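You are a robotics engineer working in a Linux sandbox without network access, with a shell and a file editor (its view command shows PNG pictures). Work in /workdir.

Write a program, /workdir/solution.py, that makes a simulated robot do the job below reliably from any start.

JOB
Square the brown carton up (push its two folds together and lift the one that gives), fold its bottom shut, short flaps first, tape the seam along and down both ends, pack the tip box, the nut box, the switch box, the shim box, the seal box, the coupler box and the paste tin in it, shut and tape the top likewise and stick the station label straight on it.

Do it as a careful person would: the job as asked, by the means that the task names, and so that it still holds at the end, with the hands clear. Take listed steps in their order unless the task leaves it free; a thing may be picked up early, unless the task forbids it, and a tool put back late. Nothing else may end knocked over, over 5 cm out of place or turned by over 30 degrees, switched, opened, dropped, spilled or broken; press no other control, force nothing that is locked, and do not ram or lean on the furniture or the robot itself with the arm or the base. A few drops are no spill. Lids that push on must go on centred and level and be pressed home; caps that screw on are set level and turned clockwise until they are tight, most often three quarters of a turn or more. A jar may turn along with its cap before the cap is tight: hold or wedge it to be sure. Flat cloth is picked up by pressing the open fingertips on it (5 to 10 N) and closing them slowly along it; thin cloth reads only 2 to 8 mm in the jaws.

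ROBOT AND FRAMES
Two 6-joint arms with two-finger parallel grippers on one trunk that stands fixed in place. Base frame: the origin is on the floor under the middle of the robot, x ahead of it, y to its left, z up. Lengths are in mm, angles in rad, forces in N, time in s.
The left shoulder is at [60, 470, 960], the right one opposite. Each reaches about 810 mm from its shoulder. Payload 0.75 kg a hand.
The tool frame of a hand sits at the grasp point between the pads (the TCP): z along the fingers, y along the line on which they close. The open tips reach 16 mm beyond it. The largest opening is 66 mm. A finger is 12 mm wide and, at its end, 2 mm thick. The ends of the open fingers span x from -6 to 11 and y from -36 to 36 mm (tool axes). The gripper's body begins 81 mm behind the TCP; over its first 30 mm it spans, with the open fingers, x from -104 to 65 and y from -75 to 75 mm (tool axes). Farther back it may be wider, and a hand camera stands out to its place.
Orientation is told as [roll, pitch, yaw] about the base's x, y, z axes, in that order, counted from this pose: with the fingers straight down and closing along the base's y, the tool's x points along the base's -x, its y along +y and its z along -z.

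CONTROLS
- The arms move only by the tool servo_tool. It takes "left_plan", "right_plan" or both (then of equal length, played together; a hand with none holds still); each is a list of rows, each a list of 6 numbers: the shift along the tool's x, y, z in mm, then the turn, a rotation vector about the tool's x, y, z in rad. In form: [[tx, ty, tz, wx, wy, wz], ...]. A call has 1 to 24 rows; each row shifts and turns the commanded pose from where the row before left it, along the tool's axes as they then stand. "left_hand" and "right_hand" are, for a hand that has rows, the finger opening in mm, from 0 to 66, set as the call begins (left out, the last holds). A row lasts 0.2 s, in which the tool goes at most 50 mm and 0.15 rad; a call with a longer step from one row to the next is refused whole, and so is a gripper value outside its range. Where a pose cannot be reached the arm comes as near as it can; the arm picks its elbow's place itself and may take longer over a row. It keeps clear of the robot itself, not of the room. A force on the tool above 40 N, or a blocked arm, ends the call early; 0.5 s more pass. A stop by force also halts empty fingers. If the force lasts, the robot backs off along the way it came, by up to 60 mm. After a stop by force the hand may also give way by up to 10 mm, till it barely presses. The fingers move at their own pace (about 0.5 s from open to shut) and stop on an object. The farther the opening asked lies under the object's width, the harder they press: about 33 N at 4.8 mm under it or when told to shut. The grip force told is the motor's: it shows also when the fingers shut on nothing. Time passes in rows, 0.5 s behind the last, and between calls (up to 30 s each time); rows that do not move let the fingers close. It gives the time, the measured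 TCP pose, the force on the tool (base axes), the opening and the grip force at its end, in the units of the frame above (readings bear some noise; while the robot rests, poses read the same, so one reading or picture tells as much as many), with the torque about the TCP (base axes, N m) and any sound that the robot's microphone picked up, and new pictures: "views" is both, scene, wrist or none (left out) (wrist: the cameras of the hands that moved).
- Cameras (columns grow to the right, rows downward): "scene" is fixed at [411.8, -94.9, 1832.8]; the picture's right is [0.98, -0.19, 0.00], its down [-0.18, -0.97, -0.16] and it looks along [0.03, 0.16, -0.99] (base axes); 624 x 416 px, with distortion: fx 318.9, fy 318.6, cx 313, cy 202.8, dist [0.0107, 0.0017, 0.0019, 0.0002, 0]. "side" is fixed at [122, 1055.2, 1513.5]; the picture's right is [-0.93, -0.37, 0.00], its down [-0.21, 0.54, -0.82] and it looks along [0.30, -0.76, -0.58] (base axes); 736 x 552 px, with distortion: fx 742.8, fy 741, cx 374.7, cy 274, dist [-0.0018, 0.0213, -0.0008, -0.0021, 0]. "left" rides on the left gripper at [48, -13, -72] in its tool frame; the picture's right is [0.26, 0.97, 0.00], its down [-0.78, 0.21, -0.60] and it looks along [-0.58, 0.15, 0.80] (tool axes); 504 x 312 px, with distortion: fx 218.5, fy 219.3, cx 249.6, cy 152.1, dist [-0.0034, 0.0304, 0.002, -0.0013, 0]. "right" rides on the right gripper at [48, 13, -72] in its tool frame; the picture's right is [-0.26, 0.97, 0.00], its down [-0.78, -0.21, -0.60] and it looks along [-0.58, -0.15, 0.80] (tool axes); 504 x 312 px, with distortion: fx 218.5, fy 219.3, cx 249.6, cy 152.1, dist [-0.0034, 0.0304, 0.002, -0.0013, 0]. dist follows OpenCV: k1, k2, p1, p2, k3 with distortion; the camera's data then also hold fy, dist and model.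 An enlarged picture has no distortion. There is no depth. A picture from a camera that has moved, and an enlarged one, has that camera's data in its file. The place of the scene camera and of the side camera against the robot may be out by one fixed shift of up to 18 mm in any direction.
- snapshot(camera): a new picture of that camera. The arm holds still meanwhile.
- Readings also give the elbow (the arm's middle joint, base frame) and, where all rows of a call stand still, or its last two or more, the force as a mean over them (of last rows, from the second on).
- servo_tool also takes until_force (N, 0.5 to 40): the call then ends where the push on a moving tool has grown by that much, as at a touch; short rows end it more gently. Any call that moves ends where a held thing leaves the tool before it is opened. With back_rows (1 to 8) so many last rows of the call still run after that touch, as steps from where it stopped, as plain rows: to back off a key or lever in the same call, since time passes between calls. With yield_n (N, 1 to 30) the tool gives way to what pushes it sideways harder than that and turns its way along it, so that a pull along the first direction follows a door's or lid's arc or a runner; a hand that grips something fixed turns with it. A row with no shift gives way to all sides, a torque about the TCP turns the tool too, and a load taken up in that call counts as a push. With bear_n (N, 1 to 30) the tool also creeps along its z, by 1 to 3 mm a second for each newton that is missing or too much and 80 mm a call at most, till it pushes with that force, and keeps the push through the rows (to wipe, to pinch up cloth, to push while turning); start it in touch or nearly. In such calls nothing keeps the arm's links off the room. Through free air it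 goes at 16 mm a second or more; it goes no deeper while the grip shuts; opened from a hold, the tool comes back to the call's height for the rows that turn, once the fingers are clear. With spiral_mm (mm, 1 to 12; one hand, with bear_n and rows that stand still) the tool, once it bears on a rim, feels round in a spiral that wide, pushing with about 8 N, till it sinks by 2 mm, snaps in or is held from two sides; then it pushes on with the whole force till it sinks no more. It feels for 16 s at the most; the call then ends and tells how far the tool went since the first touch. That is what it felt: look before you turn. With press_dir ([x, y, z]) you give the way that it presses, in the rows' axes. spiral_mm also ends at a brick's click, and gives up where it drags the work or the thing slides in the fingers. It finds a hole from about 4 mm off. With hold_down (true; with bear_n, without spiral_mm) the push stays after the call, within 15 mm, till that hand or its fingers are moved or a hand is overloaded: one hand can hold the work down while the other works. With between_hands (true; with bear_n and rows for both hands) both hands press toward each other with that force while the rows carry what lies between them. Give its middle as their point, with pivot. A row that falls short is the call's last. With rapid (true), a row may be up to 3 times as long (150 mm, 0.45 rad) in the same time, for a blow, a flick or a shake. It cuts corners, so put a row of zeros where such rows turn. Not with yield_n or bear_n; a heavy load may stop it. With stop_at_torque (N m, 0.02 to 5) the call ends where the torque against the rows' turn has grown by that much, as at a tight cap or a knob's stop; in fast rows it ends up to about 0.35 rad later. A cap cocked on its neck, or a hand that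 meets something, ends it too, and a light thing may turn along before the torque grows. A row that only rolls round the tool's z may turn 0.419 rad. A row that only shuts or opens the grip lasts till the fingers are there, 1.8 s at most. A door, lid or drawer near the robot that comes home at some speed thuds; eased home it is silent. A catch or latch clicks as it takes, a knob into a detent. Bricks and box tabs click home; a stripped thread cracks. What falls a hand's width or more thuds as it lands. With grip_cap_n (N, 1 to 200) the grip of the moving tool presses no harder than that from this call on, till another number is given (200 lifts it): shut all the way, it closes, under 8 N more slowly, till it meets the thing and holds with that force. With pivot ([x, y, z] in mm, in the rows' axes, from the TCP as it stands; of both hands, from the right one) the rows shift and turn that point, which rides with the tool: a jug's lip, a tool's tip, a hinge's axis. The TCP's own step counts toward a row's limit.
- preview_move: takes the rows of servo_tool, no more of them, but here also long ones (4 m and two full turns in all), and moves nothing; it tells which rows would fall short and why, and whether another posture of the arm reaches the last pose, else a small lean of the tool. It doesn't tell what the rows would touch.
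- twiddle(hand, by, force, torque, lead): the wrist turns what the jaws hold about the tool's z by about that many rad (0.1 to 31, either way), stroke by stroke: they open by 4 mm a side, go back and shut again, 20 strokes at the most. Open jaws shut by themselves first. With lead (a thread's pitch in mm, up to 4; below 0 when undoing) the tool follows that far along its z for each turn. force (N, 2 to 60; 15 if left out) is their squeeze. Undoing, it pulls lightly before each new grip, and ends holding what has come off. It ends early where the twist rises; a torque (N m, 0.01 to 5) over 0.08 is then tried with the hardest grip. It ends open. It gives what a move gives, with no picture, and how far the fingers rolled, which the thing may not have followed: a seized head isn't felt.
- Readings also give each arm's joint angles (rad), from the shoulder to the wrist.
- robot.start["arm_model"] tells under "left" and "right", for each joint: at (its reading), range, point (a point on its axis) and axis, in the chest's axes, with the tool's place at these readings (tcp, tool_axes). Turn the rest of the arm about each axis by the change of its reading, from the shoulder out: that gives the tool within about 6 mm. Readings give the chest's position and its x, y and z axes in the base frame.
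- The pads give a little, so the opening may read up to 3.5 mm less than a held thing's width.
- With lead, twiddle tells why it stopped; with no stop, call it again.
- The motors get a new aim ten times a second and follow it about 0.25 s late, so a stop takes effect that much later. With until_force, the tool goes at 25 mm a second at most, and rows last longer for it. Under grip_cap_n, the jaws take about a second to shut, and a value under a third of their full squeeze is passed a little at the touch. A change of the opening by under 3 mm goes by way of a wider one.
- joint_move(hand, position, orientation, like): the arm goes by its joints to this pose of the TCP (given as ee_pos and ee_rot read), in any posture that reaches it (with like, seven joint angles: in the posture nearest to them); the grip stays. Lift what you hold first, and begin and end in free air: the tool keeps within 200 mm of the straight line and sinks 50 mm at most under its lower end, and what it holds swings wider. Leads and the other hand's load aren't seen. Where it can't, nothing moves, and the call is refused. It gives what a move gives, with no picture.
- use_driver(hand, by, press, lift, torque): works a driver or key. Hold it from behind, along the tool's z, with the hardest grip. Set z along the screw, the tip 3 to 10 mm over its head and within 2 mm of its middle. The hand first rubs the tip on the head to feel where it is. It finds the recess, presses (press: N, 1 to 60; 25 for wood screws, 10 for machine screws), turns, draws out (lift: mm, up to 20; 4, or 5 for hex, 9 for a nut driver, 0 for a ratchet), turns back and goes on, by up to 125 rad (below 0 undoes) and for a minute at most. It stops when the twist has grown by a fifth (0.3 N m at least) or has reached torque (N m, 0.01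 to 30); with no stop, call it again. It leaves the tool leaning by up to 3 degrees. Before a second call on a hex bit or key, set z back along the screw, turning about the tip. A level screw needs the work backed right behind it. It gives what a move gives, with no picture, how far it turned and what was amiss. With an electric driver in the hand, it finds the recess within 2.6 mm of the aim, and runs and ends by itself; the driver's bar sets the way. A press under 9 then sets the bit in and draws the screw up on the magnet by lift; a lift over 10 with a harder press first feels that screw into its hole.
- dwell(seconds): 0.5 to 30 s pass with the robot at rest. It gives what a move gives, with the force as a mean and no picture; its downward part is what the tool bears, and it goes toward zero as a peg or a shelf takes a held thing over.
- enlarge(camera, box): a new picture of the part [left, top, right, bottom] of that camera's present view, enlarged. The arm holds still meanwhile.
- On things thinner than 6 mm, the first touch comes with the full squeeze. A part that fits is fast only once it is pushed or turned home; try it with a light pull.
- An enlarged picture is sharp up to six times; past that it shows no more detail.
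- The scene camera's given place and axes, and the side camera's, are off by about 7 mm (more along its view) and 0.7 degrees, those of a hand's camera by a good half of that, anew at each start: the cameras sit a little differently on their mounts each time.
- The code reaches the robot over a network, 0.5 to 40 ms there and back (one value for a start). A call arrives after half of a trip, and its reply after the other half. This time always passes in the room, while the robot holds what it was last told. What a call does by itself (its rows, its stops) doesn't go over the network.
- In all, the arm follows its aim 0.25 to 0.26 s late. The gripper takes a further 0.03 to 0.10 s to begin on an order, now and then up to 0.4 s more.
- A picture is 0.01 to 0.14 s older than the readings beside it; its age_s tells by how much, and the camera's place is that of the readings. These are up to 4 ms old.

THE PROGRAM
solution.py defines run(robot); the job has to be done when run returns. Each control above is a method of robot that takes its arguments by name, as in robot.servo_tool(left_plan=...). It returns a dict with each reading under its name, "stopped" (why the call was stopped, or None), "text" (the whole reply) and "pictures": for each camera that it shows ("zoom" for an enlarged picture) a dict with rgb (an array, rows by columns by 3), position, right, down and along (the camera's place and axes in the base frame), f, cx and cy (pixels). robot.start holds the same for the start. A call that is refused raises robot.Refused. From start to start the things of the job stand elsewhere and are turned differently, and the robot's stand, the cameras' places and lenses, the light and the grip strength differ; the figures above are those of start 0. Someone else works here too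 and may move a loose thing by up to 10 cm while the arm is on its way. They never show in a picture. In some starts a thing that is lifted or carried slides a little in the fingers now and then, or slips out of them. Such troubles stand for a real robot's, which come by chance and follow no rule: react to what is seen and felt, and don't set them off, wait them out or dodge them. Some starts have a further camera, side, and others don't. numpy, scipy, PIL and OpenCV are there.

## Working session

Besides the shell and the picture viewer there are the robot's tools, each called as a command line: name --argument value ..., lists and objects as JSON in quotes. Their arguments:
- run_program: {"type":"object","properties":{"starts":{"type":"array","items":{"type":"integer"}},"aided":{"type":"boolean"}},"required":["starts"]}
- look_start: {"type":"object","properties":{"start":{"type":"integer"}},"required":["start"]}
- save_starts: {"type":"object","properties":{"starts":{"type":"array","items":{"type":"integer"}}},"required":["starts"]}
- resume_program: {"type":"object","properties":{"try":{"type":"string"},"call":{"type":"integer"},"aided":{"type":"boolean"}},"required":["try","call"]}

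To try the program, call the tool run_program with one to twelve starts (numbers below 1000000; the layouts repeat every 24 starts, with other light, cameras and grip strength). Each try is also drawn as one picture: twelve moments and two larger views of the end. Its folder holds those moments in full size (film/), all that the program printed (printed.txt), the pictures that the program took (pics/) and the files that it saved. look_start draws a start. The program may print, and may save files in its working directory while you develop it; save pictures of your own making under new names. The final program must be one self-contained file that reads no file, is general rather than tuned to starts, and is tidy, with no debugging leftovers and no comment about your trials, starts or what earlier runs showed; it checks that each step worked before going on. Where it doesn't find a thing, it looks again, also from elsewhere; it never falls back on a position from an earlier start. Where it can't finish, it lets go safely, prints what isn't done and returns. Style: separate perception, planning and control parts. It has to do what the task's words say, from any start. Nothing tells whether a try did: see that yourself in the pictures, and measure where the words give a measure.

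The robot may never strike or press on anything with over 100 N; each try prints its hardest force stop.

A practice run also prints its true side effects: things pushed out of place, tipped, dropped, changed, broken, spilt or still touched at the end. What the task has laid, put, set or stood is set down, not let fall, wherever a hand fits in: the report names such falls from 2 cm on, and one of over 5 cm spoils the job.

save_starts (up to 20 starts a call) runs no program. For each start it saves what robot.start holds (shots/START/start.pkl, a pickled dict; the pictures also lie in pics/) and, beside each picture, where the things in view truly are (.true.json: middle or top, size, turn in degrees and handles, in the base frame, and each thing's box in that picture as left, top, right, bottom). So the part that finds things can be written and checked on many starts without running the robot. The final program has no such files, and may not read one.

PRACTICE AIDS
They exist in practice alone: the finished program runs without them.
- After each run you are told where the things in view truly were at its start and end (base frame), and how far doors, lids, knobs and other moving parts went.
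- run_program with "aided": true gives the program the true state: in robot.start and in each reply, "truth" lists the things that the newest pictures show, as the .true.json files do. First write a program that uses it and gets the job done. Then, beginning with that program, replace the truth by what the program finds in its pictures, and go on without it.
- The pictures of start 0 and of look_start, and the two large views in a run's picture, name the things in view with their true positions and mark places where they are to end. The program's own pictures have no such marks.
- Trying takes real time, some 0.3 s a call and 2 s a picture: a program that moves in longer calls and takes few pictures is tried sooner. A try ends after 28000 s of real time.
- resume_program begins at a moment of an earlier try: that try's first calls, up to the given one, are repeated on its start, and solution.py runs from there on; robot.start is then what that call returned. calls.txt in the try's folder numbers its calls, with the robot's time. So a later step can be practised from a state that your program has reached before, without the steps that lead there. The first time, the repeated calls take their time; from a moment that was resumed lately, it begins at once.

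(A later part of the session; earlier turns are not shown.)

```bash
cd /workdir && wc -l src/*.py && cat src/geo.py src/ctl.py
```

```text
  246 src/ctl.py
  104 src/geo.py
  440 src/job.py
  296 src/plan.py
  251 src/see.py
  324 src/things.py
 1661 total
"""Erects a flat carton, tapes its bottom, packs it, tapes its top and labels it.

Parts, in this order: geometry, control, models, perception, planning, the job's steps.
Lengths are in mm and angles in degrees, except joint angles (rad).
A pose is a pair (place, axes) in the base frame.
"""
import copy
import functools
import itertools
from collections import namedtuple

import cv2
import numpy as np
from scipy.ndimage import map_coordinates
from scipy.spatial.distance import cdist
from scipy.spatial.transform import Rotation

# ---------------------------------------------------------------------------
# Geometry
# ---------------------------------------------------------------------------

EX, EY, EZ = np.eye(3)
HANDS = ('left', 'right')
TOOL_DOWN = np.diag([-1.0, 1.0, -1.0])
TIP = 16.0
TABLE = 740.0


def vec(*values):
    return np.array(values, float)


def unit(v):
    return np.asarray(v, float) / np.linalg.norm(v, axis=-1, keepdims=True)


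def sind(angle):
    return np.sin(np.radians(angle))


def cosd(angle):
    return np.cos(np.radians(angle))


def heading(angle):
    return vec(cosd(angle), sind(angle), 0)


def azimuth(v):
    return float(np.degrees(np.arctan2(v[1], v[0])))


def wrap(angle, period=360.0):
    return (angle + period / 2) % period - period / 2


def rot_exp(w):
    return cv2.Rodrigues(np.array(w, float))[0]


def rot_log(axes):
    return Rotation.from_matrix(axes).as_rotvec()


def turn(axis, angle):
    return rot_exp(unit(axis) * np.radians(angle))


def aim(toward, down, roll=0.0):
    """Tool axes with the fingers pointing to an azimuth and so far below level; roll 0 has the jaws level."""
    return turn(EZ, toward) @ turn(EY, 90 + down) @ turn(EZ, roll)


def leaning(spin, to_x, to_y):
    """Tool axes with the fingers down and the wrist leaning toward x and y; spin 0 has the jaws closing along y."""
    return rot_exp(np.radians([-to_y, to_x, 0])) @ turn(EZ, spin) @ TOOL_DOWN


def tip_at(place, axes, point=(0, 0, TIP)):
    """The tool pose that has the given point of the hand at that place."""
    return np.asarray(place, float) - axes @ np.asarray(point, float), axes


def shifted(pose, by):
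    return pose[0] + np.asarray(by, float), pose[1]


def compose(a, b):
    return a[0] + a[1] @ b[0], a[1] @ b[1]


def inverse(pose):
    return -pose[1].T @ pose[0], pose[1].T


def blend(a, b, share):
    return a[0] + (b[0] - a[0]) * share, a[1] @ rot_exp(rot_log(a[1].T @ b[1]) * share)


def gap(a, b):
    """Distance (mm) and turn (rad) between two poses."""
    return np.linalg.norm(b[0] - a[0]), np.arccos(np.clip((np.trace(a[1].T @ b[1]) - 1) / 2, -1, 1))


# ---------------------------------------------------------------------------
# Control
# ---------------------------------------------------------------------------

class Failed(Exception):
    """A step cannot be done, or its check says that it did not work."""


class Arm:
    """One arm: its kinematics, its measured errors and the state of its command."""

    UPPER, FORE, HAND, BEND = 305.94, 300.0, 199.7, 0.1974
    LOW = vec(-3.054, -1.815, 0.55, -3.054, -1.832, -3.054)
    HIGH = vec(3.054, 1.221, 3.106, 3.054, 2.199, 3.054)
    SOFTNESS = vec(0.8, 0.155, 0.15, 0.5, 0.5, 0.5)     # degrees for each N m

    def __init__(self, name):
        self.name = name
        self.sign = 1.0 if name == 'right' else -1.0
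        self.shoulder = vec(60, -470 * self.sign, 960)
        self.zero = np.zeros(6)     # true joint angles minus their readings
        self.base = np.zeros(3)     # true place of the shoulder minus its given one
        self.load = 0.0             # kg in the hand
        self.cargo = np.zeros((0, 4))   # spheres round what it holds, in the tool's frame
        self.push = np.zeros(3)     # the force that the hand is to exert
        self.contact = EZ * TIP     # and where, in the tool's axes
        self.joints = self.goal = self.command = self.reading = None
        self.lead = np.zeros(6)     # how far the command runs ahead of the goal
        self.opening = self.asked = self.force = None

    def read(self, reply):
        name = self.name
        self.joints = np.delete(np.array(reply[name + '_joint angles'], float), 2)
        self.reading = (vec(*reply[name + '_ee_pos']),
                        Rotation.from_euler('xyz', reply[name + '_ee_rot']).as_matrix() @ TOOL_DOWN)
        self.opening = reply[name + '_grip_width']
        self.force = vec(*reply[name + '_wrist_force'])

    def commanded(self, pose):
        """Takes note that the robot has set its command to this pose by itself."""
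        self.command, self.goal, self.lead, self.push = pose, self.joints, np.zeros(6), np.zeros(3)

    def chain(self, q):
        """Elbow, wrist, TCP, tool axes and the joints' axes for the given angles."""
        waist = rot_exp(EZ * self.sign * q[0])
        elbow = self.shoulder + waist @ vec(np.sin(q[1] + self.BEND), 0, np.cos(q[1] + self.BEND)) * self.UPPER
        fore = waist @ rot_exp(EY * (q[1] + q[2])) @ rot_exp(EZ * self.sign * q[3])
        wrist = elbow + fore[:, 2] * self.FORE
        axes = fore @ rot_exp(EY * q[4]) @ rot_exp(EZ * self.sign * q[5])
        hinges = np.array([EZ * self.sign, waist[:, 1], waist[:, 1], fore[:, 2] * self.sign, fore[:, 1],
                           axes[:, 2] * self.sign])
        return elbow, wrist, wrist + axes[:, 2] * self.HAND, axes, hinges

    def pose_at(self, joints):
        """Where the tool truly is at these readings."""
        place, axes = self.chain(joints + self.zero)[2:4]
        return place + self.base, axes

    @property
    def pose(self):
        return self.pose_at(self.joints)

    @property
    def target(self):
        return self.pose_at(self.goal)

    @property
    def tip(self):
        place, axes = self.pose
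        return place + axes[:, 2] * TIP

    @property
    def give(self):
        """How far the point of contact is held off its target."""
        pose, target = self.pose, self.target
        return pose[0] - target[0] + (pose[1] - target[1]) @ self.contact

    @property
    def busy(self):
        return self.load > 0 or self.push.any()

    @property
    def lost(self):
        """Whether the jaws have shut although they ought to hold something solid."""
        return self.load > 0 and self.opening < 12

    def take(self, mass=0.0, spheres=np.zeros((0, 4)), grip=tip_at(np.zeros(3), np.eye(3))):
        """Takes note of what the hand holds, with the tool's pose in that thing's frame; by default of nothing."""
        self.load, (self.contact, axes) = mass, inverse(grip)
        self.cargo = np.column_stack([self.contact + spheres[:, :3] @ axes.T, spheres[:, 3]])

    def postures(self, pose):
        """The joint readings, for both ways of the wrist, that bring the tool truly to this pose."""
        reach = pose[0] - self.base - pose[1][:, 2] * self.HAND - self.shoulder
        cosine = (reach @ reach - self.UPPER ** 2 - self.FORE ** 2) / (2 * self.UPPER * self.FORE)
        if abs(cosine) > 1:
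            return []
        waist, bend = np.arctan2(reach[1], reach[0]), np.arccos(cosine)
        lean = (np.arctan2(np.hypot(reach[0], reach[1]), reach[2])
                - np.arctan2(self.FORE * np.sin(bend), self.UPPER + self.FORE * cosine))
        m = (rot_exp(EZ * waist) @ rot_exp(EY * (lean + bend))).T @ pose[1]
        pitch, s = np.arccos(np.clip(m[2, 2], -1, 1)), self.sign
        return [vec(s * waist, lean - self.BEND, bend + self.BEND, s * np.arctan2(k * m[1, 2], k * m[0, 2]),
                    k * pitch, s * np.arctan2(k * m[2, 1], -k * m[2, 0])) - self.zero for k in (1, -1)]

    def nearest(self, pose, joints):
        options = [joints + wrap(q - joints, 2 * np.pi) for q in self.postures(pose)]
        return min(options, key=lambda q: np.abs(q - joints).sum(), default=None)

    def slack(self, joints):
        """The least room (rad) that the joints have to their limits."""
        return min((joints - self.LOW).min(), (self.HIGH - joints).min())

    def trace(self, joints, poses, step=25.0):
        """The joints along straight lines through the poses, or None where the arm cannot follow."""
        track, here = [joints], self.pose_at(joints)
        for pose in poses:
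            distance, angle = gap(here, pose)
            count = int(max(distance, angle * 200) / step) + 1
            for i in range(1, count + 1):
                joints = self.nearest(blend(here, pose, i / count), joints)
                if joints is None or self.slack(joints) < 0.02:
                    return None
                track.append(joints)
            here = pose
        return np.array(track)

    def lead_range(self, joints):
        """The lead that carries each joint backward and forward against its friction and its sag."""
        elbow, wrist, place, axes, hinges = self.chain(joints)
        masses = ((0.8, (self.shoulder + elbow) / 2, 1), (0.75, (elbow + wrist) / 2, 2),
                  (0.8, wrist + axes @ vec(-15, 0, 70), 5), (self.load, place + axes[:, 2] * 40, 5))
        pivots = np.array([self.shoulder, self.shoulder, elbow, wrist, wrist, wrist])
        torques = [np.cross(centre - pivots, hinges)[:, 2] * mass * 0.00981 * (np.arange(6) <= last)
                   for mass, centre, last in masses]
        torque = sum(torques) - (np.cross(place + axes @ self.contact - pivots, self.push) * hinges).sum(1) / 1000
        sag = torque * self.SOFTNESS
        friction = 0.15 + np.abs(torque) * vec(0, 0.095, 0.09, 0, 0, 0)
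        return np.radians(-sag - friction), np.radians(-sag + friction)

    def row_to(self, pose):
        """The servo row that takes the tool on to this pose."""
        joints = self.nearest(pose, self.goal)
        if joints is None:
            raise Failed(f'the {self.name} hand cannot reach {pose[0].round()}')
        self.lead = np.clip(self.lead + 15 * (joints - self.goal), *self.lead_range(joints))
        self.goal = joints
        before, self.command = self.command, self.chain(joints + self.lead)[2:4]
        distance, angle = gap(before, self.command)
        self.command = blend(before, self.command, 1 / max(1, distance / 49.5, angle / 0.148))
        shift, axes = compose(inverse(before), self.command)
        return [float(v) for v in (*shift, *rot_log(axes))]


class Rig:
    """Both arms: smooth moves along true poses, with the joints' friction made up for."""

    def __init__(self, robot):
        self.robot = robot
        self.arms = {name: Arm(name) for name in HANDS}
        self.left, self.right = self.arms.values()
        self.heard = ''
        self.note(robot.start)
        for arm in self.arms.values():
            arm.commanded(arm.reading)

    def note(self, reply):
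        for arm in self.arms.values():
            arm.read(reply)
        self.heard += str(reply.get('heard') or '')
        return reply

    def check(self, reply):
        """Raises Failed where a move ended early; the robot then holds the arms where they are."""
        if reply['stopped'] or 'out of reach' in reply['text']:
            for arm in self.arms.values():
                arm.commanded(arm.reading)
            raise Failed(f"a move ended early ({reply['stopped'] or 'out of reach'})")
        for arm in self.arms.values():
            if arm.lost:
                raise Failed(f'the {arm.name} hand has lost what it held')

    def swing(self, arm, joints, halvings=2):
        """Takes an arm by its joints to the given readings. Tells whether the robot found a way there."""
        pose = arm.chain(joints)[2:4]
        angles = Rotation.from_matrix(pose[1] @ TOOL_DOWN).as_euler('xyz')
        try:
            reply = self.robot.joint_move(hand=arm.name, position=pose[0].tolist(), orientation=angles.tolist(),
                                          like=np.insert(joints, 2, 0).tolist())
        except self.robot.Refused:
            halves = (arm.joints + joints) / 2, joints
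            return halvings > 0 and all(self.swing(arm, half, halvings - 1) for half in halves)
        self.note(reply)
        arm.commanded(pose)
        self.check(reply)
        return True

    def move(self, left=None, right=None, speed=170.0, wait=0, push=None, **options):
        """Moves the hands together through a pose or a list of poses each.

        push names the force that a hand is to exert from the end of the first leg on.
        """
        paths = {arm: [arm.target] + (poses if isinstance(poses, list) else [poses])
                 for arm, poses in ((self.left, left), (self.right, right)) if poses is not None}
        legs = np.max([[max(d, a * 280, 1e-3) for d, a in map(gap, path, path[1:])] for path in paths.values()], 0)
        forces = {arm: (arm.push, np.asarray((push or {}).get(arm.name, arm.push), float)) for arm in paths}
        legs[0] = max(legs[0], *(2 * np.linalg.norm(new - old) for old, new in forces.values()))
        marks = np.interp(self.pace(legs.sum(), speed * 0.2), np.cumsum([0, *legs]), np.arange(len(legs) + 1))
        marks = np.append(marks, [len(legs)] * wait)
        for part in np.array_split(marks, -(-len(marks) // 24)):
            plans = {arm.name + '_plan': [] for arm in paths}
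            for mark, (arm, path) in itertools.product(part, paths.items()):
                leg, (old, new) = min(int(mark), len(legs) - 1), forces[arm]
                arm.push = old + (new - old) * min(mark, 1)
                plans[arm.name + '_plan'].append(arm.row_to(blend(path[leg], path[leg + 1], mark - leg)))
            self.check(self.note(self.robot.servo_tool(**plans, **options)))

    @staticmethod
    def pace(length, step):
        """Distances along a way, one for each row, that start and end gently."""
        for count in itertools.count(1):
            index = np.arange(count)
            steps = np.minimum(step, np.minimum(8.0 * 2.0 ** np.minimum(index, 4), 2.5 ** np.minimum(count - index, 5)))
            if steps.sum() >= length:
                return np.cumsum(steps) * length / steps.sum()

    def go(self, arm, poses, opening=None, push=None, **options):
        if push is not None:
            options['push'] = {arm.name: push}
        if opening is not None:
            options[arm.name + '_hand'] = arm.asked = float(opening)
        self.move(**{arm.name: poses}, **options)

    def bear(self, arm, newtons):
        """Presses a hand down until it reads at least that force."""
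        for _ in range(5):
            if arm.force[2] < newtons:
                self.go(arm, shifted(arm.target, -EZ), push=arm.push - EZ * min(newtons + 2 - arm.force[2], 12), wait=2)

    def pause(self, seconds):
        self.note(self.robot.dwell(seconds=seconds))

    def grip(self, arm, opening, **options):
        self.go(arm, arm.target, opening, wait=2, **options)
```

```bash
cd /workdir && cat src/things.py
```

```text
# ---------------------------------------------------------------------------
# Models of the things and of the arms
# ---------------------------------------------------------------------------

FAR, HEAD, NEAR, TAIL = range(4)    # the carton's walls; the head is the end on the robot's left

# Points on a thing's edges: the part that each lies on, its place in that part's frame,
# the direction in which the colour ends there (base frame), and that colour's name.
Marks = namedtuple('Marks', 'parts points normals colour')


class Blocks:
    """A set of oriented boxes, each given as (centre, axes, half sizes)."""

    def __init__(self, blocks):
        self.centres, self.axes, self.halves = (np.array(part, float) for part in zip(*blocks))

    def local(self, points):
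        return (points - self.centres[:, None]) @ self.axes

    def world(self, parts, points):
        return self.centres[parts] + np.einsum('nij,nj->ni', self.axes[parts], points)

    def distance(self, points):
        over = np.abs(self.local(points)) - self.halves[:, None]
        return (np.linalg.norm(np.maximum(over, 0), axis=2) + np.minimum(over.max(2), 0)).min(0)

    def entry(self, eye, points):
        """Where each ray first meets a box, counted from the eye (0) to its point (1)."""
        start = self.local(eye[None])
        way = self.local(points) - start + 1e-9
        sides = (-self.halves[:, None] - start) / way, (self.halves[:, None] - start) / way
        near, far = np.minimum(*sides).max(2), np.maximum(*sides).min(2)
        return np.where((near < far) & (far > 0), near, np.inf).min(0)

    def outline(self, eye, colour, spacing=9.0):
        """The edges at which the boxes stand out against what lies behind them."""
        rows = [(part, along, *np.insert(np.delete(half, along) * signs, along, s))
                for part, half in enumerate(self.halves) for along in range(3)
                for signs in itertools.product((-1, 1), repeat=2)
                for s in np.arange(5 - half[along], half[along] - 3, spacing)]
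        parts, along = np.array(rows)[:, :2].astype(int).T
        points = np.array(rows)[:, 2:]
        places = self.world(parts, points)
        normals = unit(np.cross(places - eye, self.axes[parts, :, along]))
        ahead, behind = (np.isfinite(self.entry(eye, places + normals * side)) for side in (0.2, -0.2))
        normals[ahead] *= -1
        keep = ahead != behind
        keep[keep] = np.isinf(self.entry(eye, places[keep] + normals[keep] * 4))
        return Marks(parts[keep], points[keep], normals[keep], colour)


def rectangle(half_x, half_y, z, count=7, extent=0.8):
    """Points round a level rectangle and their outward directions."""
    rows = [(vec(*(side * (half_x, half_y) + side[::-1] * (half_x, half_y) * s), z), vec(*side, 0))
            for side in (vec(1, 0), vec(0, 1), vec(-1, 0), vec(0, -1)) for s in np.linspace(-extent, extent, count)]
    return tuple(map(np.array, zip(*rows)))


def circle(centre, radius, count=24):
    normals = np.array([heading(a) for a in np.arange(count) * 360 / count])
    return centre + normals * radius, normals


class Thing:
    """Something on the table. Its state starts with x, y and yaw; its first block carries its marks."""

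    height = 0.0
    VIEW, GRID = 200, 3     # the radius of a picture of it, and the grid on which it is sought
    YAWS = np.arange(-45, 46, 3)

    def __init__(self, name, x, y, yaw=0.0):
        self.name, self.state = name, vec(x, y, yaw)

    @property
    def pose(self):
        return vec(*self.state[:2], TABLE + self.height), turn(EZ, self.state[2])

    @property
    def middle(self):
        return np.mean([block[0] for block in self.blocks()], 0)

    def shape(self):
        raise NotImplementedError

    def blocks(self, pose=None):
        place, axes = pose or self.pose
        return [(place + axes @ centre, axes @ frame, half) for centre, frame, half in self.shape()]

    def moved(self, x, y, yaw):
        """A copy at another place."""
        other = copy.deepcopy(self)
        other.state[:3] = x, y, yaw
        return other

    def mark(self, points, normals, colour):
        """Marks from points and directions in the thing's own frame."""
        centre, frame, _ = self.shape()[0]
        return Marks(np.zeros(len(points), int), (points - centre) @ frame, normals @ self.pose[1].T, colour)


class Good(Thing):
    """A box with a white label on its top, or the round tin."""

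    VIEW, GRID, YAWS = 160, 2, np.arange(-90, 90, 7.5)
    LID, MASS, DEPTH = 8.0, 0.1, 18.0     # DEPTH: how far the fingertips reach down its sides

    def __init__(self, name, size, colour, slot):
        super().__init__(name, 470, 340)
        self.size, self.colour, self.height = vec(*size), colour, size[2] / 2
        self.round = size[0] == size[1]
        self.slot = Slot(*slot)

    @property
    def grip(self):
        return tip_at(EZ * max(self.height - self.DEPTH, 7 - self.height), leaning(180, self.slot.lean, 0))

    def shape(self):
        return [(np.zeros(3), np.eye(3), self.size / 2)]

    def spheres(self):
        x, y, _ = self.size / 2 - self.height
        return np.array([(i * x, j * y, 0, self.height + 1) for i in (-1, 1) for j in (-1, 1)])

    def marks(self, eye):
        x, y, z = self.size / 2
        if self.round:
            points, normals = circle(EZ * z, x)
            points[normals @ self.pose[1].T @ (eye - self.pose[0]) > 0, 2] -= self.LID
            return [self.mark(points, normals, 'dark')]
        if self.colour == 'white':
            return [self.mark(*rectangle(x, y, z), 'white')]
        points, normals = rectangle(0.9 * x, 0.76 * y, z)
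        return [self.mark(points, -normals, self.colour)]


# Where a good is packed: its place along the carton, the hand's lean toward the head, and its tilt toward the far side.
# The hand's body fills the carton's width, so only a tilt takes the fingers off the middle line.
Slot = namedtuple('Slot', 'along lean tilt')

GOODS = (('tip box', (62, 42, 32), 'orange', (76, -15, -26)),
         ('nut box', (62, 45, 36), 'blue', (76, -15, 9)),
         ('seal box', (55, 45, 30), 'white', (-73, 30, 26)),
         ('paste tin', (52, 52, 34), 'dark', (-73, 30, -12)),
         ('switch box', (75, 36, 28), 'yellow', (0, 12, 27)),
         ('coupler box', (70, 40, 30), 'red', (0, 12, -27)),
         ('shim box', (60, 45, 22), 'green', (0, 12, 0)))


class Gun(Thing):
    """The tape gun. Its frame sits in the roller: x toward the nose, z along the roller."""

    height = 29.0
    VIEW, GRID = 250, 4
    MASS, ROLLER, ROLL = 0.5, 12.0, vec(-106, 61, 0)
    HOLD = (-178, 34.5, -3, 38)     # the fingertips' place on it and the hand's pitch

    def __init__(self):
        super().__init__('tape gun', 620, -340)
        self.hold, self.arm = vec(*self.HOLD), None

    @property
    def grip(self):
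        return tip_at(self.hold[:3], aim(0, self.hold[3], 180))

    @property
    def home(self):
        return super().pose

    @property
    def pose(self):
        return compose(self.arm.pose, inverse(self.grip)) if self.arm else self.home

    def shape(self):
        return [(vec(-232, 34.5, 0), np.eye(3), vec(64, 12, 14.5)), (vec(-30, 12, 0), turn(EZ, -20), vec(44, 14, 26)),
                *((self.ROLL, turn(EZ, angle), vec(51, 21, 26)) for angle in (0, 45, 90, 135))]

    def spheres(self):
        return np.array([(0, 0, -14, 14), (0, 0, 14, 14), (-35, 22, 0, 27), (-285, 34.5, 0, 16),
                         *((*centre, 30) for centre in circle(self.ROLL, 28, 6)[0])])

    def marks(self, eye):
        place, axes = self.pose
        handle = Blocks(self.blocks()[:1]).outline(eye, 'red', 6)
        hub = self.mark(*circle(self.ROLL + EZ * 26, 37.5), 'red')
        return [handle, hub] if unit(eye - place) @ axes[:, 2] > 0.3 else [handle]


class Label(Thing):
    """The station label with its feeder. Its x runs from the free end toward the feeder."""

    height = 75.0
    HALF = vec(57, 38, 0.5)

    def __init__(self):
        super().__init__('station label', 480, -450)

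    def shape(self):
        return [(np.zeros(3), np.eye(3), self.HALF), (vec(26, 0, -38), np.eye(3), vec(59, 45, 37))]

    def marks(self, eye):
        return [self.mark(*rectangle(*self.HALF[:2], 0, 10), 'white')]


class Board(Thing):
    """The board with the instructions, by the middle of its foot."""

    VIEW, GRID = 330, 4

    def __init__(self):
        super().__init__('board', 750, 30)

    def shape(self):
        lean = turn(EY, 20)
        return [(lean @ vec(20, 0, 150), lean, vec(20, 215, 160))]

    def marks(self, eye):
        foot = np.outer(np.linspace(-200, 200, 24), EY)
        sides = [(vec(0.36 * z, 210 * side, z), EY * side) for side in (-1, 1) for z in range(5, 45, 8)]
        return [self.mark(foot, np.tile(-EX, (24, 1)), 'pale'), self.mark(*map(np.array, zip(*sides)), 'pale')]


class Carton(Thing):
    """The carton. Its frame sits in its middle: x along the long walls, z along the tube.

    Its state is x, y, yaw, the angle between its walls, its roll about x, how far it
    stands off the table, and how far the four upper flaps are folded in.
    """

    VIEW, GRID = 270, 5
    LENGTH, WIDTH, THICK, FLAP = 240.0, 170.0, 3.5, 86.0
    HINGE = (50.5, 47.0, 50.5, 47.0)
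    END, TOP, FLOOR = LENGTH / 2 + THICK, HINGE[FAR] + THICK / 2, HINGE[HEAD] - THICK / 2
    SKEW, ROLL, LIFT, FLAPS = 3, 4, 5, slice(6, 10)

    def __init__(self):
        super().__init__('carton', 420, 20, 90)
        self.state = np.append(self.state, [2, 90, 0, 0, 0, 0, 0])
        self.lower = np.zeros(4)

    @property
    def flaps(self):
        return self.state[self.FLAPS]

    @property
    def pose(self):
        axes = turn(EZ, self.state[2]) @ turn(EX, self.state[self.ROLL])
        return vec(*self.state[:2], self.rest_height(axes) + self.state[self.LIFT]), axes

    def rest_height(self, axes):
        """The height of its middle when it rests on the table with these axes."""
        return TABLE + max(np.abs(axes[2] @ frame) @ half - axes[2] @ centre for centre, frame, half in self.shape())

    def wall(self, side):
        """A wall's middle and axes (along it, outward, along the tube) in the carton's frame."""
        across = heading(180 - self.state[self.SKEW])
        middle, along = ((-across * self.WIDTH / 2, -EX), (EX * self.LENGTH / 2, -across),
                         (across * self.WIDTH / 2, EX), (-EX * self.LENGTH / 2, across))[side]
        axes = np.array([[along[0], -along[1], 0], [along[1], along[0], 0], [0, 0, 1]])
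        return middle + axes[:, 1] * self.THICK / 2, axes

    def hinge(self, side, angle, end=1):
        """The middle of a flap's hinge and the flap's axes (along the hinge, outward, toward its free edge)."""
        middle, axes = self.wall(side)
        c, s = cosd(angle), sind(angle)
        return middle + EZ * end * self.HINGE[side], axes @ np.array([[end, 0, 0], [0, c, -s], [0, end * s, end * c]])

    def shape(self):
        blocks = []
        for side in range(4):
            half = (self.LENGTH, self.WIDTH)[side % 2] / 2
            blocks.append((*self.wall(side), vec(half + 0.8, self.THICK / 2, self.HINGE[side])))
            for end, angle in ((1, self.flaps[side]), (-1, self.lower[side])):
                place, axes = self.hinge(side, angle, end)
                blocks.append((place + axes[:, 2] * self.FLAP / 2, axes, vec(half - 3, self.THICK / 2, self.FLAP / 2)))
        return blocks

    def marks(self, eye):
        return [Blocks(self.blocks()).outline(eye, 'brown')]

    def flap(self, side, angle=None):
        """The frame of an upper flap in the base frame."""
        return compose(self.pose, self.hinge(side, self.flaps[side] if angle is None else angle))

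    def folded(self, *flaps):
        """A copy with the upper flaps at these angles."""
        other = copy.deepcopy(self)
        other.flaps[:] = flaps
        return other

    def rest_at(self, x, y, yaw, roll):
        """Takes note of a new pose; once it is upside down, its ends change names."""
        self.state[[0, 1, 2, self.ROLL, self.LIFT]] = x, y, yaw, roll % 180, 0
        if abs(roll) == 180:
            mirror = [NEAR, HEAD, FAR, TAIL]
            self.state[self.SKEW] = 180 - self.state[self.SKEW]
            self.flaps[:], self.lower = self.lower[mirror], self.flaps[mirror]


@functools.cache
def hand_spheres(sign, opening):
    """Spheres that cover a hand: rows of x, y, z in the tool's frame and the radius, the fingertips first."""
    rows = []
    for depth in (2, 11, 22, 35, 50, 67, 85):
        radius = min(1.0 + 0.18 * depth, 10.5)
        rows += [(x, side * (opening / 2 + 0.085 * depth + radius), TIP - depth, radius)
                 for side in (-1, 1) for x in (radius - 5.5 - 0.34 * depth, 5.5 + 0.22 * depth - radius)]
    rows += [(x, y, -91, 12) for x in (-29, 14) for y in np.linspace(-65, 65, 7)]
    rows += [(x, y, z, 17) for x, z in ((-77, -120), (-99, -109), (-95, -124)) for y in (-12, 12)]
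    rows += [(51, 13 * sign, -82, 15), (-10, 0, -118, 31), (-45, 0, -130, 22), (0, 0, -160, 34), (0, 0, -200, 38)]
    return np.array(rows)


FINGERTIPS = 12     # so many of a hand's spheres may touch what it works on


def arm_spheres(arm, joints, opening=None):
    """Centres and radii of the spheres that cover an arm, its hand and what it holds."""
    elbow, wrist, place, axes = arm.chain(joints + arm.zero)[:4]
    hand = np.insert(hand_spheres(arm.sign, round(arm.opening if opening is None else opening)), -2, arm.cargo, 0)
    links = np.vstack([np.linspace(wrist, elbow, 8)[1:], np.linspace(elbow, arm.shoulder, 6)[1:-1]])
    return np.vstack([place + hand[:, :3] @ axes.T, links]) + arm.base, np.append(hand[:, 3], [36] * 6 + [48] * 5)
```

```bash
cd /workdir && cat src/see.py
```

```text
# ---------------------------------------------------------------------------
# Perception
# ---------------------------------------------------------------------------

# Hues against the table's grey: red minus blue, and green minus the mean of both, over their sum.
HUES = {'brown': (0.18, 0.0), 'orange': (0.33, -0.04), 'yellow': (0.3, 0.08), 'red': (0.33, -0.15),
        'blue': (-0.25, -0.04), 'green': (-0.01, 0.16), 'pale': (0.045, 0.0)}


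class Camera:
    """A camera's place on its mount, and what is measured of its errors."""

    def __init__(self, name, data, arm=None):
        self.name, self.arm, self.data = name, arm, data
        axes = Rotation.from_matrix(np.column_stack([data['right'], data['down'], data['along']])).as_matrix()
        self.mount = vec(*data['position']), axes
        if arm:
            self.mount = compose(inverse(arm.pose), self.mount)
        self.error = np.zeros(6)    # shift (mm) and turn (rad) in its own axes
        self.grey = None            # how it sees the table

    def pose(self, joints=None):
        pose = compose(self.mount, (self.error[:3], rot_exp(self.error[3:])))
        return compose(self.arm.pose_at(self.arm.joints if joints is None else joints), pose) if self.arm else pose


class Picture:
    """A picture, with where it was taken from and where the arms were."""

    def __init__(self, camera, data, arms=()):
        self.camera, self.rgb = camera, np.asarray(data['rgb'], np.float32)
        self.joints = camera.arm and camera.arm.joints
        self.focal, self.centre = vec(data['f'], data.get('fy', data['f'])), vec(data['cx'], data['cy'])
        self.distortion = data.get('dist', np.zeros(5))
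        self.spheres = [arm_spheres(arm, arm.joints) for arm in arms]
        self.layers = {}

    @property
    def eye(self):
        return self.camera.pose(self.joints)[0]

    def project(self, points):
        place, axes = self.camera.pose(self.joints)
        local = (points - place) @ axes
        x, y = np.moveaxis(local[..., :2] / np.maximum(local[..., 2:], 1), -1, 0).clip(-2, 2)
        k1, k2, p1, p2, _ = self.distortion
        r2 = x * x + y * y
        gain = 1 + k1 * r2 + k2 * r2 * r2 + 2 * p1 * y + 2 * p2 * x
        return np.stack([x * gain + p2 * r2, y * gain + p1 * r2], -1) * self.focal + self.centre

    def hidden(self, points, margin=4.0):
        """Which of the points an arm hides."""
        eye = self.eye
        rays, result = points - eye, np.zeros(len(points), bool)
        for centres, radii in self.spheres:
            depth = unit(rays) @ (centres - eye).T
            off = ((centres - eye) ** 2).sum(1) - depth ** 2
            result |= ((off < (radii + margin) ** 2) & (depth > 25 + radii)
                       & (depth < np.linalg.norm(rays, axis=1)[:, None] + radii)).any(1)
        return result

    def layer(self, colour):
        """How much of that colour each pixel has; it drops by about 1 across a clear edge."""
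        if colour not in self.layers:
            red, green, blue = np.moveaxis(cv2.GaussianBlur(self.rgb, (0, 0), 0.7) / self.camera.grey, -1, 0)
            if colour == 'white':
                layer = np.log(np.minimum(np.minimum(red, green), blue) + 0.1) / 0.35
            elif colour == 'dark':
                layer = -np.log(np.maximum(np.maximum(red, green), blue) + 0.1) / 0.35
            else:
                hue = (red - blue + 1j * (green - (red + blue) / 2)) / (red + green + blue + 0.15)
                hue /= complex(*HUES[colour])
                layer = (np.minimum(hue.real, 2.3 - hue.real).clip(0, 1)
                         - 2.5 * np.maximum(np.abs(hue.imag) - 0.015 / np.hypot(*HUES[colour]), 0)).clip(0, 1)
            self.layers[colour] = layer.astype(np.float32)
        return self.layers[colour]

    def sample(self, image, pixels):
        return map_coordinates(image, [pixels[..., 1], pixels[..., 0]], order=1, cval=np.nan)

    def colours(self, points):
        """The colours at those of the points that are in sight."""
        pixels = self.project(points[~self.hidden(points)])
        colours = np.stack([self.sample(self.rgb[..., k], pixels) for k in range(3)], -1)
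        return colours[~np.isnan(colours[:, 0])]


def level_grid(centre, half_x, half_y, step):
    x, y = np.meshgrid(*(np.arange(-half, half + step / 2, step) for half in (half_x, half_y)), indexing='ij')
    return centre + np.stack([x, y, 0 * x], -1)


def table_grey(pictures):
    """The colour of the table in these pictures."""
    colours = np.vstack([picture.colours(level_grid(vec(500, 0, TABLE), 170, 540, 15).reshape(-1, 3))
                         for picture in pictures])
    return np.median(colours[(np.ptp(colours, axis=1) < 0.25 * colours.mean(1)) & (colours.mean(1) > 60)], axis=0)


Edges = namedtuple('Edges', 'parts points pixels across tried')


def find_edges(picture, blocks, marks, reach):
    """Looks across each mark, so many pixels to both sides, for the place where its colour ends."""
    places = blocks.world(marks.parts, marks.points)
    pixels = picture.project(places)
    along = picture.project(places + np.cross(unit(places - picture.eye), marks.normals)) - pixels
    across = unit(along[:, ::-1] * (1, -1) + 1e-9)
    width = int(2 * max(2.5, reach / 4))
    offsets = np.arange(-2 * reach - width, 2 * reach + width + 1) / 2
    profile = picture.sample(picture.layer(marks.colour), pixels[:, None] + across[:, None] * offsets[:, None])
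    kernel = np.sign(np.arange(width, -width - 1, -1)) / width
    drops = np.nan_to_num(np.lib.stride_tricks.sliding_window_view(profile, len(kernel), axis=1) @ kernel, nan=-1)
    offsets = offsets[width:-width]
    best = (drops - 0.15 * np.abs(offsets) / reach).argmax(1)
    peak = drops[np.arange(len(best)), best]
    weights = np.maximum(drops - 0.7 * peak[:, None], 0) * (np.abs(offsets - offsets[best, None]) <= width / 3)
    shift = (weights * offsets).sum(1) / (weights.sum(1) + 1e-9) - 0.25
    tried = ~picture.hidden(places) & (drops[:, len(offsets) // 2] != -1)
    found = tried & (peak > 0.3)
    return Edges(marks.parts[found], marks.points[found], (pixels + across * shift[:, None])[found], across[found],
                 tried.sum())


def adjust(thing, pictures, unknowns, reaches):
    """Fits the unknowns, pairs of an array and its spreads, so that the thing's marks meet the pictures' edges.

    Gives the share of the marks in sight that then lie on an edge, and their number.
    """
    starts = [values.copy() for values, _ in unknowns]
    free = [np.flatnonzero(spreads) for _, spreads in unknowns]

    def misses(steps):
        for (values, spreads), start, index, part in zip(unknowns, starts, free,
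                                                         np.split(steps, np.cumsum([len(i) for i in free]))):
            values[index] = start[index] + part * np.asarray(spreads)[index]
        blocks = Blocks(thing.blocks())
        return np.concatenate([((picture.project(blocks.world(e.parts, e.points)) - e.pixels) * e.across).sum(1)
                               for picture, e in edges])

    steps = np.zeros(sum(map(len, free)))
    for reach in reaches:
        edges = [(picture, find_edges(picture, Blocks(thing.blocks()), marks, reach))
                 for picture in pictures for marks in thing.marks(picture.eye)]
        miss, scale = misses(steps), max(1.0, reach / 4)
        slopes = np.array([misses(steps + probe) - miss for probe in np.eye(len(steps)) * 0.01]).T / 0.01
        change = np.zeros(len(steps))
        for soft in (3, 2, 1, 1, 1, 1):
            weights = 1 / (scale ** 2 + ((miss + slopes @ change) / soft) ** 2)
            change = -np.linalg.solve(slopes.T * weights @ slopes + np.eye(len(steps)),
                                      slopes.T @ (weights * miss) + steps)
        steps += change
        miss = misses(steps)
    met = (np.abs(miss) < 2).sum()
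    return met / max(1, sum(e.tried for _, e in edges)), met


def search(thing, picture, span, taken=()):
    """Moves a thing, by up to span along x and y, and turns it to where its marks fit the picture best."""
    eye, start, yaws, step, layouts = picture.eye, thing.state.copy(), thing.YAWS, thing.GRID, []
    for yaw in yaws:
        thing.state[2] = start[2] + yaw
        blocks = Blocks(thing.blocks())
        layouts.append([(marks.colour, blocks.world(*marks[:2]) + marks.normals * step * vec(-1.2, 1.2)[:, None, None])
                        for marks in thing.marks(eye)])
    centre = vec(*start[:2], layouts[0][0][1][..., 2].mean())
    layouts = [[(colour, np.rint((eye + (p - eye) * (centre[2] - eye[2]) / (p - eye)[..., 2:] - centre)[..., :2]
                                 / step).astype(int)) for colour, p in layout] for layout in layouts]
    pad, half = max(np.abs(cells).max() for layout in layouts for _, cells in layout), span // step
    pixels = picture.project(level_grid(centre, (half + pad) * step, (half + pad) * step, step))
    views = {colour: picture.sample(picture.layer(colour), pixels) for colour, _ in layouts[0]}
    scores = np.zeros((len(yaws), 2 * half + 1, 2 * half + 1), np.float32)
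    for score, layout in zip(scores, layouts):
        pairs = [(colour, pair + pad) for colour, cells in layout for pair in cells.swapaxes(0, 1)]
        pairs = pairs[::len(pairs) // 80 + 1]
        for colour, pair in pairs:
            inner, outer = (views[colour][i:i + score.shape[0], j:j + score.shape[1]] for i, j in pair)
            score += np.nan_to_num(inner - outer).clip(-0.3, 1) / len(pairs)
    places = level_grid(centre, half * step, half * step, step)[..., :2]
    scores -= 0.05 * (np.linalg.norm(places - start[:2], axis=2) / span + np.abs(yaws)[:, None, None] / yaws.max())
    for other in taken:
        scores[:, np.linalg.norm(places - other.state[:2], axis=2) < 35] = -1
    turned, i, j = np.unravel_index(scores.argmax(), scores.shape)
    thing.state[:3] = *places[i, j], start[2] + yaws[turned]


def table_edge(picture):
    """The x of the table's near edge."""
    grid = level_grid(vec(300, 0, TABLE), 130, 480, 2)[:, ::6]
    light = picture.sample(picture.layer('white'), picture.project(grid)).clip(-1.2, 0)
    return grid[2 + np.nan_to_num(light[4:] - light[:-4]).mean(1).argmax(), 0, 0]


class Eyes:
    """Takes pictures and finds the things in them."""

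    def __init__(self, rig):
        self.rig = rig
        self.cameras = {name: Camera(name, rig.robot.start['pictures'][name], rig.arms.get(name))
                        for name in ('scene', *HANDS)}

    def picture(self, name, centre=None, radius=None):
        """A new picture: enlarged round a place, where that is given and in view."""
        camera, robot = self.cameras[name], self.rig.robot
        if centre is not None:
            whole = Picture(camera, camera.data)
            size = whole.focal * radius / max((centre - whole.eye) @ camera.pose()[1][:, 2], 1)
            box = (whole.project(centre) + [-size, size]).clip(0, whole.rgb.shape[1::-1]).astype(int)
            if np.ptp(box, axis=0).min() > 30:
                data = robot.enlarge(camera=name, box=box.ravel().tolist())['pictures']['zoom']
                return Picture(camera, data, self.rig.arms.values())
        return Picture(camera, robot.snapshot(camera=name)['pictures'][name], self.rig.arms.values())

    def locate(self, thing, cameras=('scene',), span=110, spreads=(), taken=()):
        """Looks for a thing round where it is thought to be, and updates its state if it is seen.

        spreads tells how uncertain its state is beyond x, y and yaw.
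        """
        before = thing.state.copy()
        pictures = [self.picture(name, thing.middle, thing.VIEW + span - 110) for name in cameras]
        search(thing, pictures[0], span, taken)
        if np.linalg.norm(thing.state[:2] - before[:2]) > 50:
            pictures[0] = self.picture(cameras[0], thing.middle, thing.VIEW)
        reaches = (20, 12, 6, 4, 3) if isinstance(thing, Carton) else (5, 4, 3)
        share, count = adjust(thing, pictures, [(thing.state, (6, 6, 4, *spreads))], reaches)
        if share > 0.6 and count >= 15:
            return True
        thing.state[:] = before
        return False

    def measure_hold(self, gun):
        """Measures, from the other hand, how the tape gun sits in the jaws. Tells whether it was seen there."""
        before, picture = gun.hold.copy(), self.picture('left', gun.blocks()[0][0], 130)
        picture.spheres = []
        share, count = adjust(gun, [picture], [(gun.hold, (8, 0, 4, 5))], (30, 20, 12, 6, 4, 3))
        if share > 0.3 and count >= 15:
            return True
        gun.hold[:] = before
        return False

    def calibrate(self, carton, pictures):
        """Measures the errors of the arms and the cameras from many pictures of the flat carton."""
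        unknowns = [(carton.state, (20, 20, 3)), (self.cameras['scene'].error, (6, 6, 10, 0.01, 0.01, 0.01))]
        for name, arm in self.rig.arms.items():
            camera = self.cameras[name]
            camera.grey = table_grey([picture for picture in pictures if picture.camera is camera])
            unknowns += [(arm.zero, np.radians([1.5, 0.8, 0.8, 3, 1.5, 3])), (arm.base, (3, 3, 3)),
                         (camera.error, (3, 3, 7, 0.007, 0.007, 0.007))]
        return adjust(carton, pictures, unknowns, (40, 30, 20, 12, 6, 3, 3))[0] > 0.7
```

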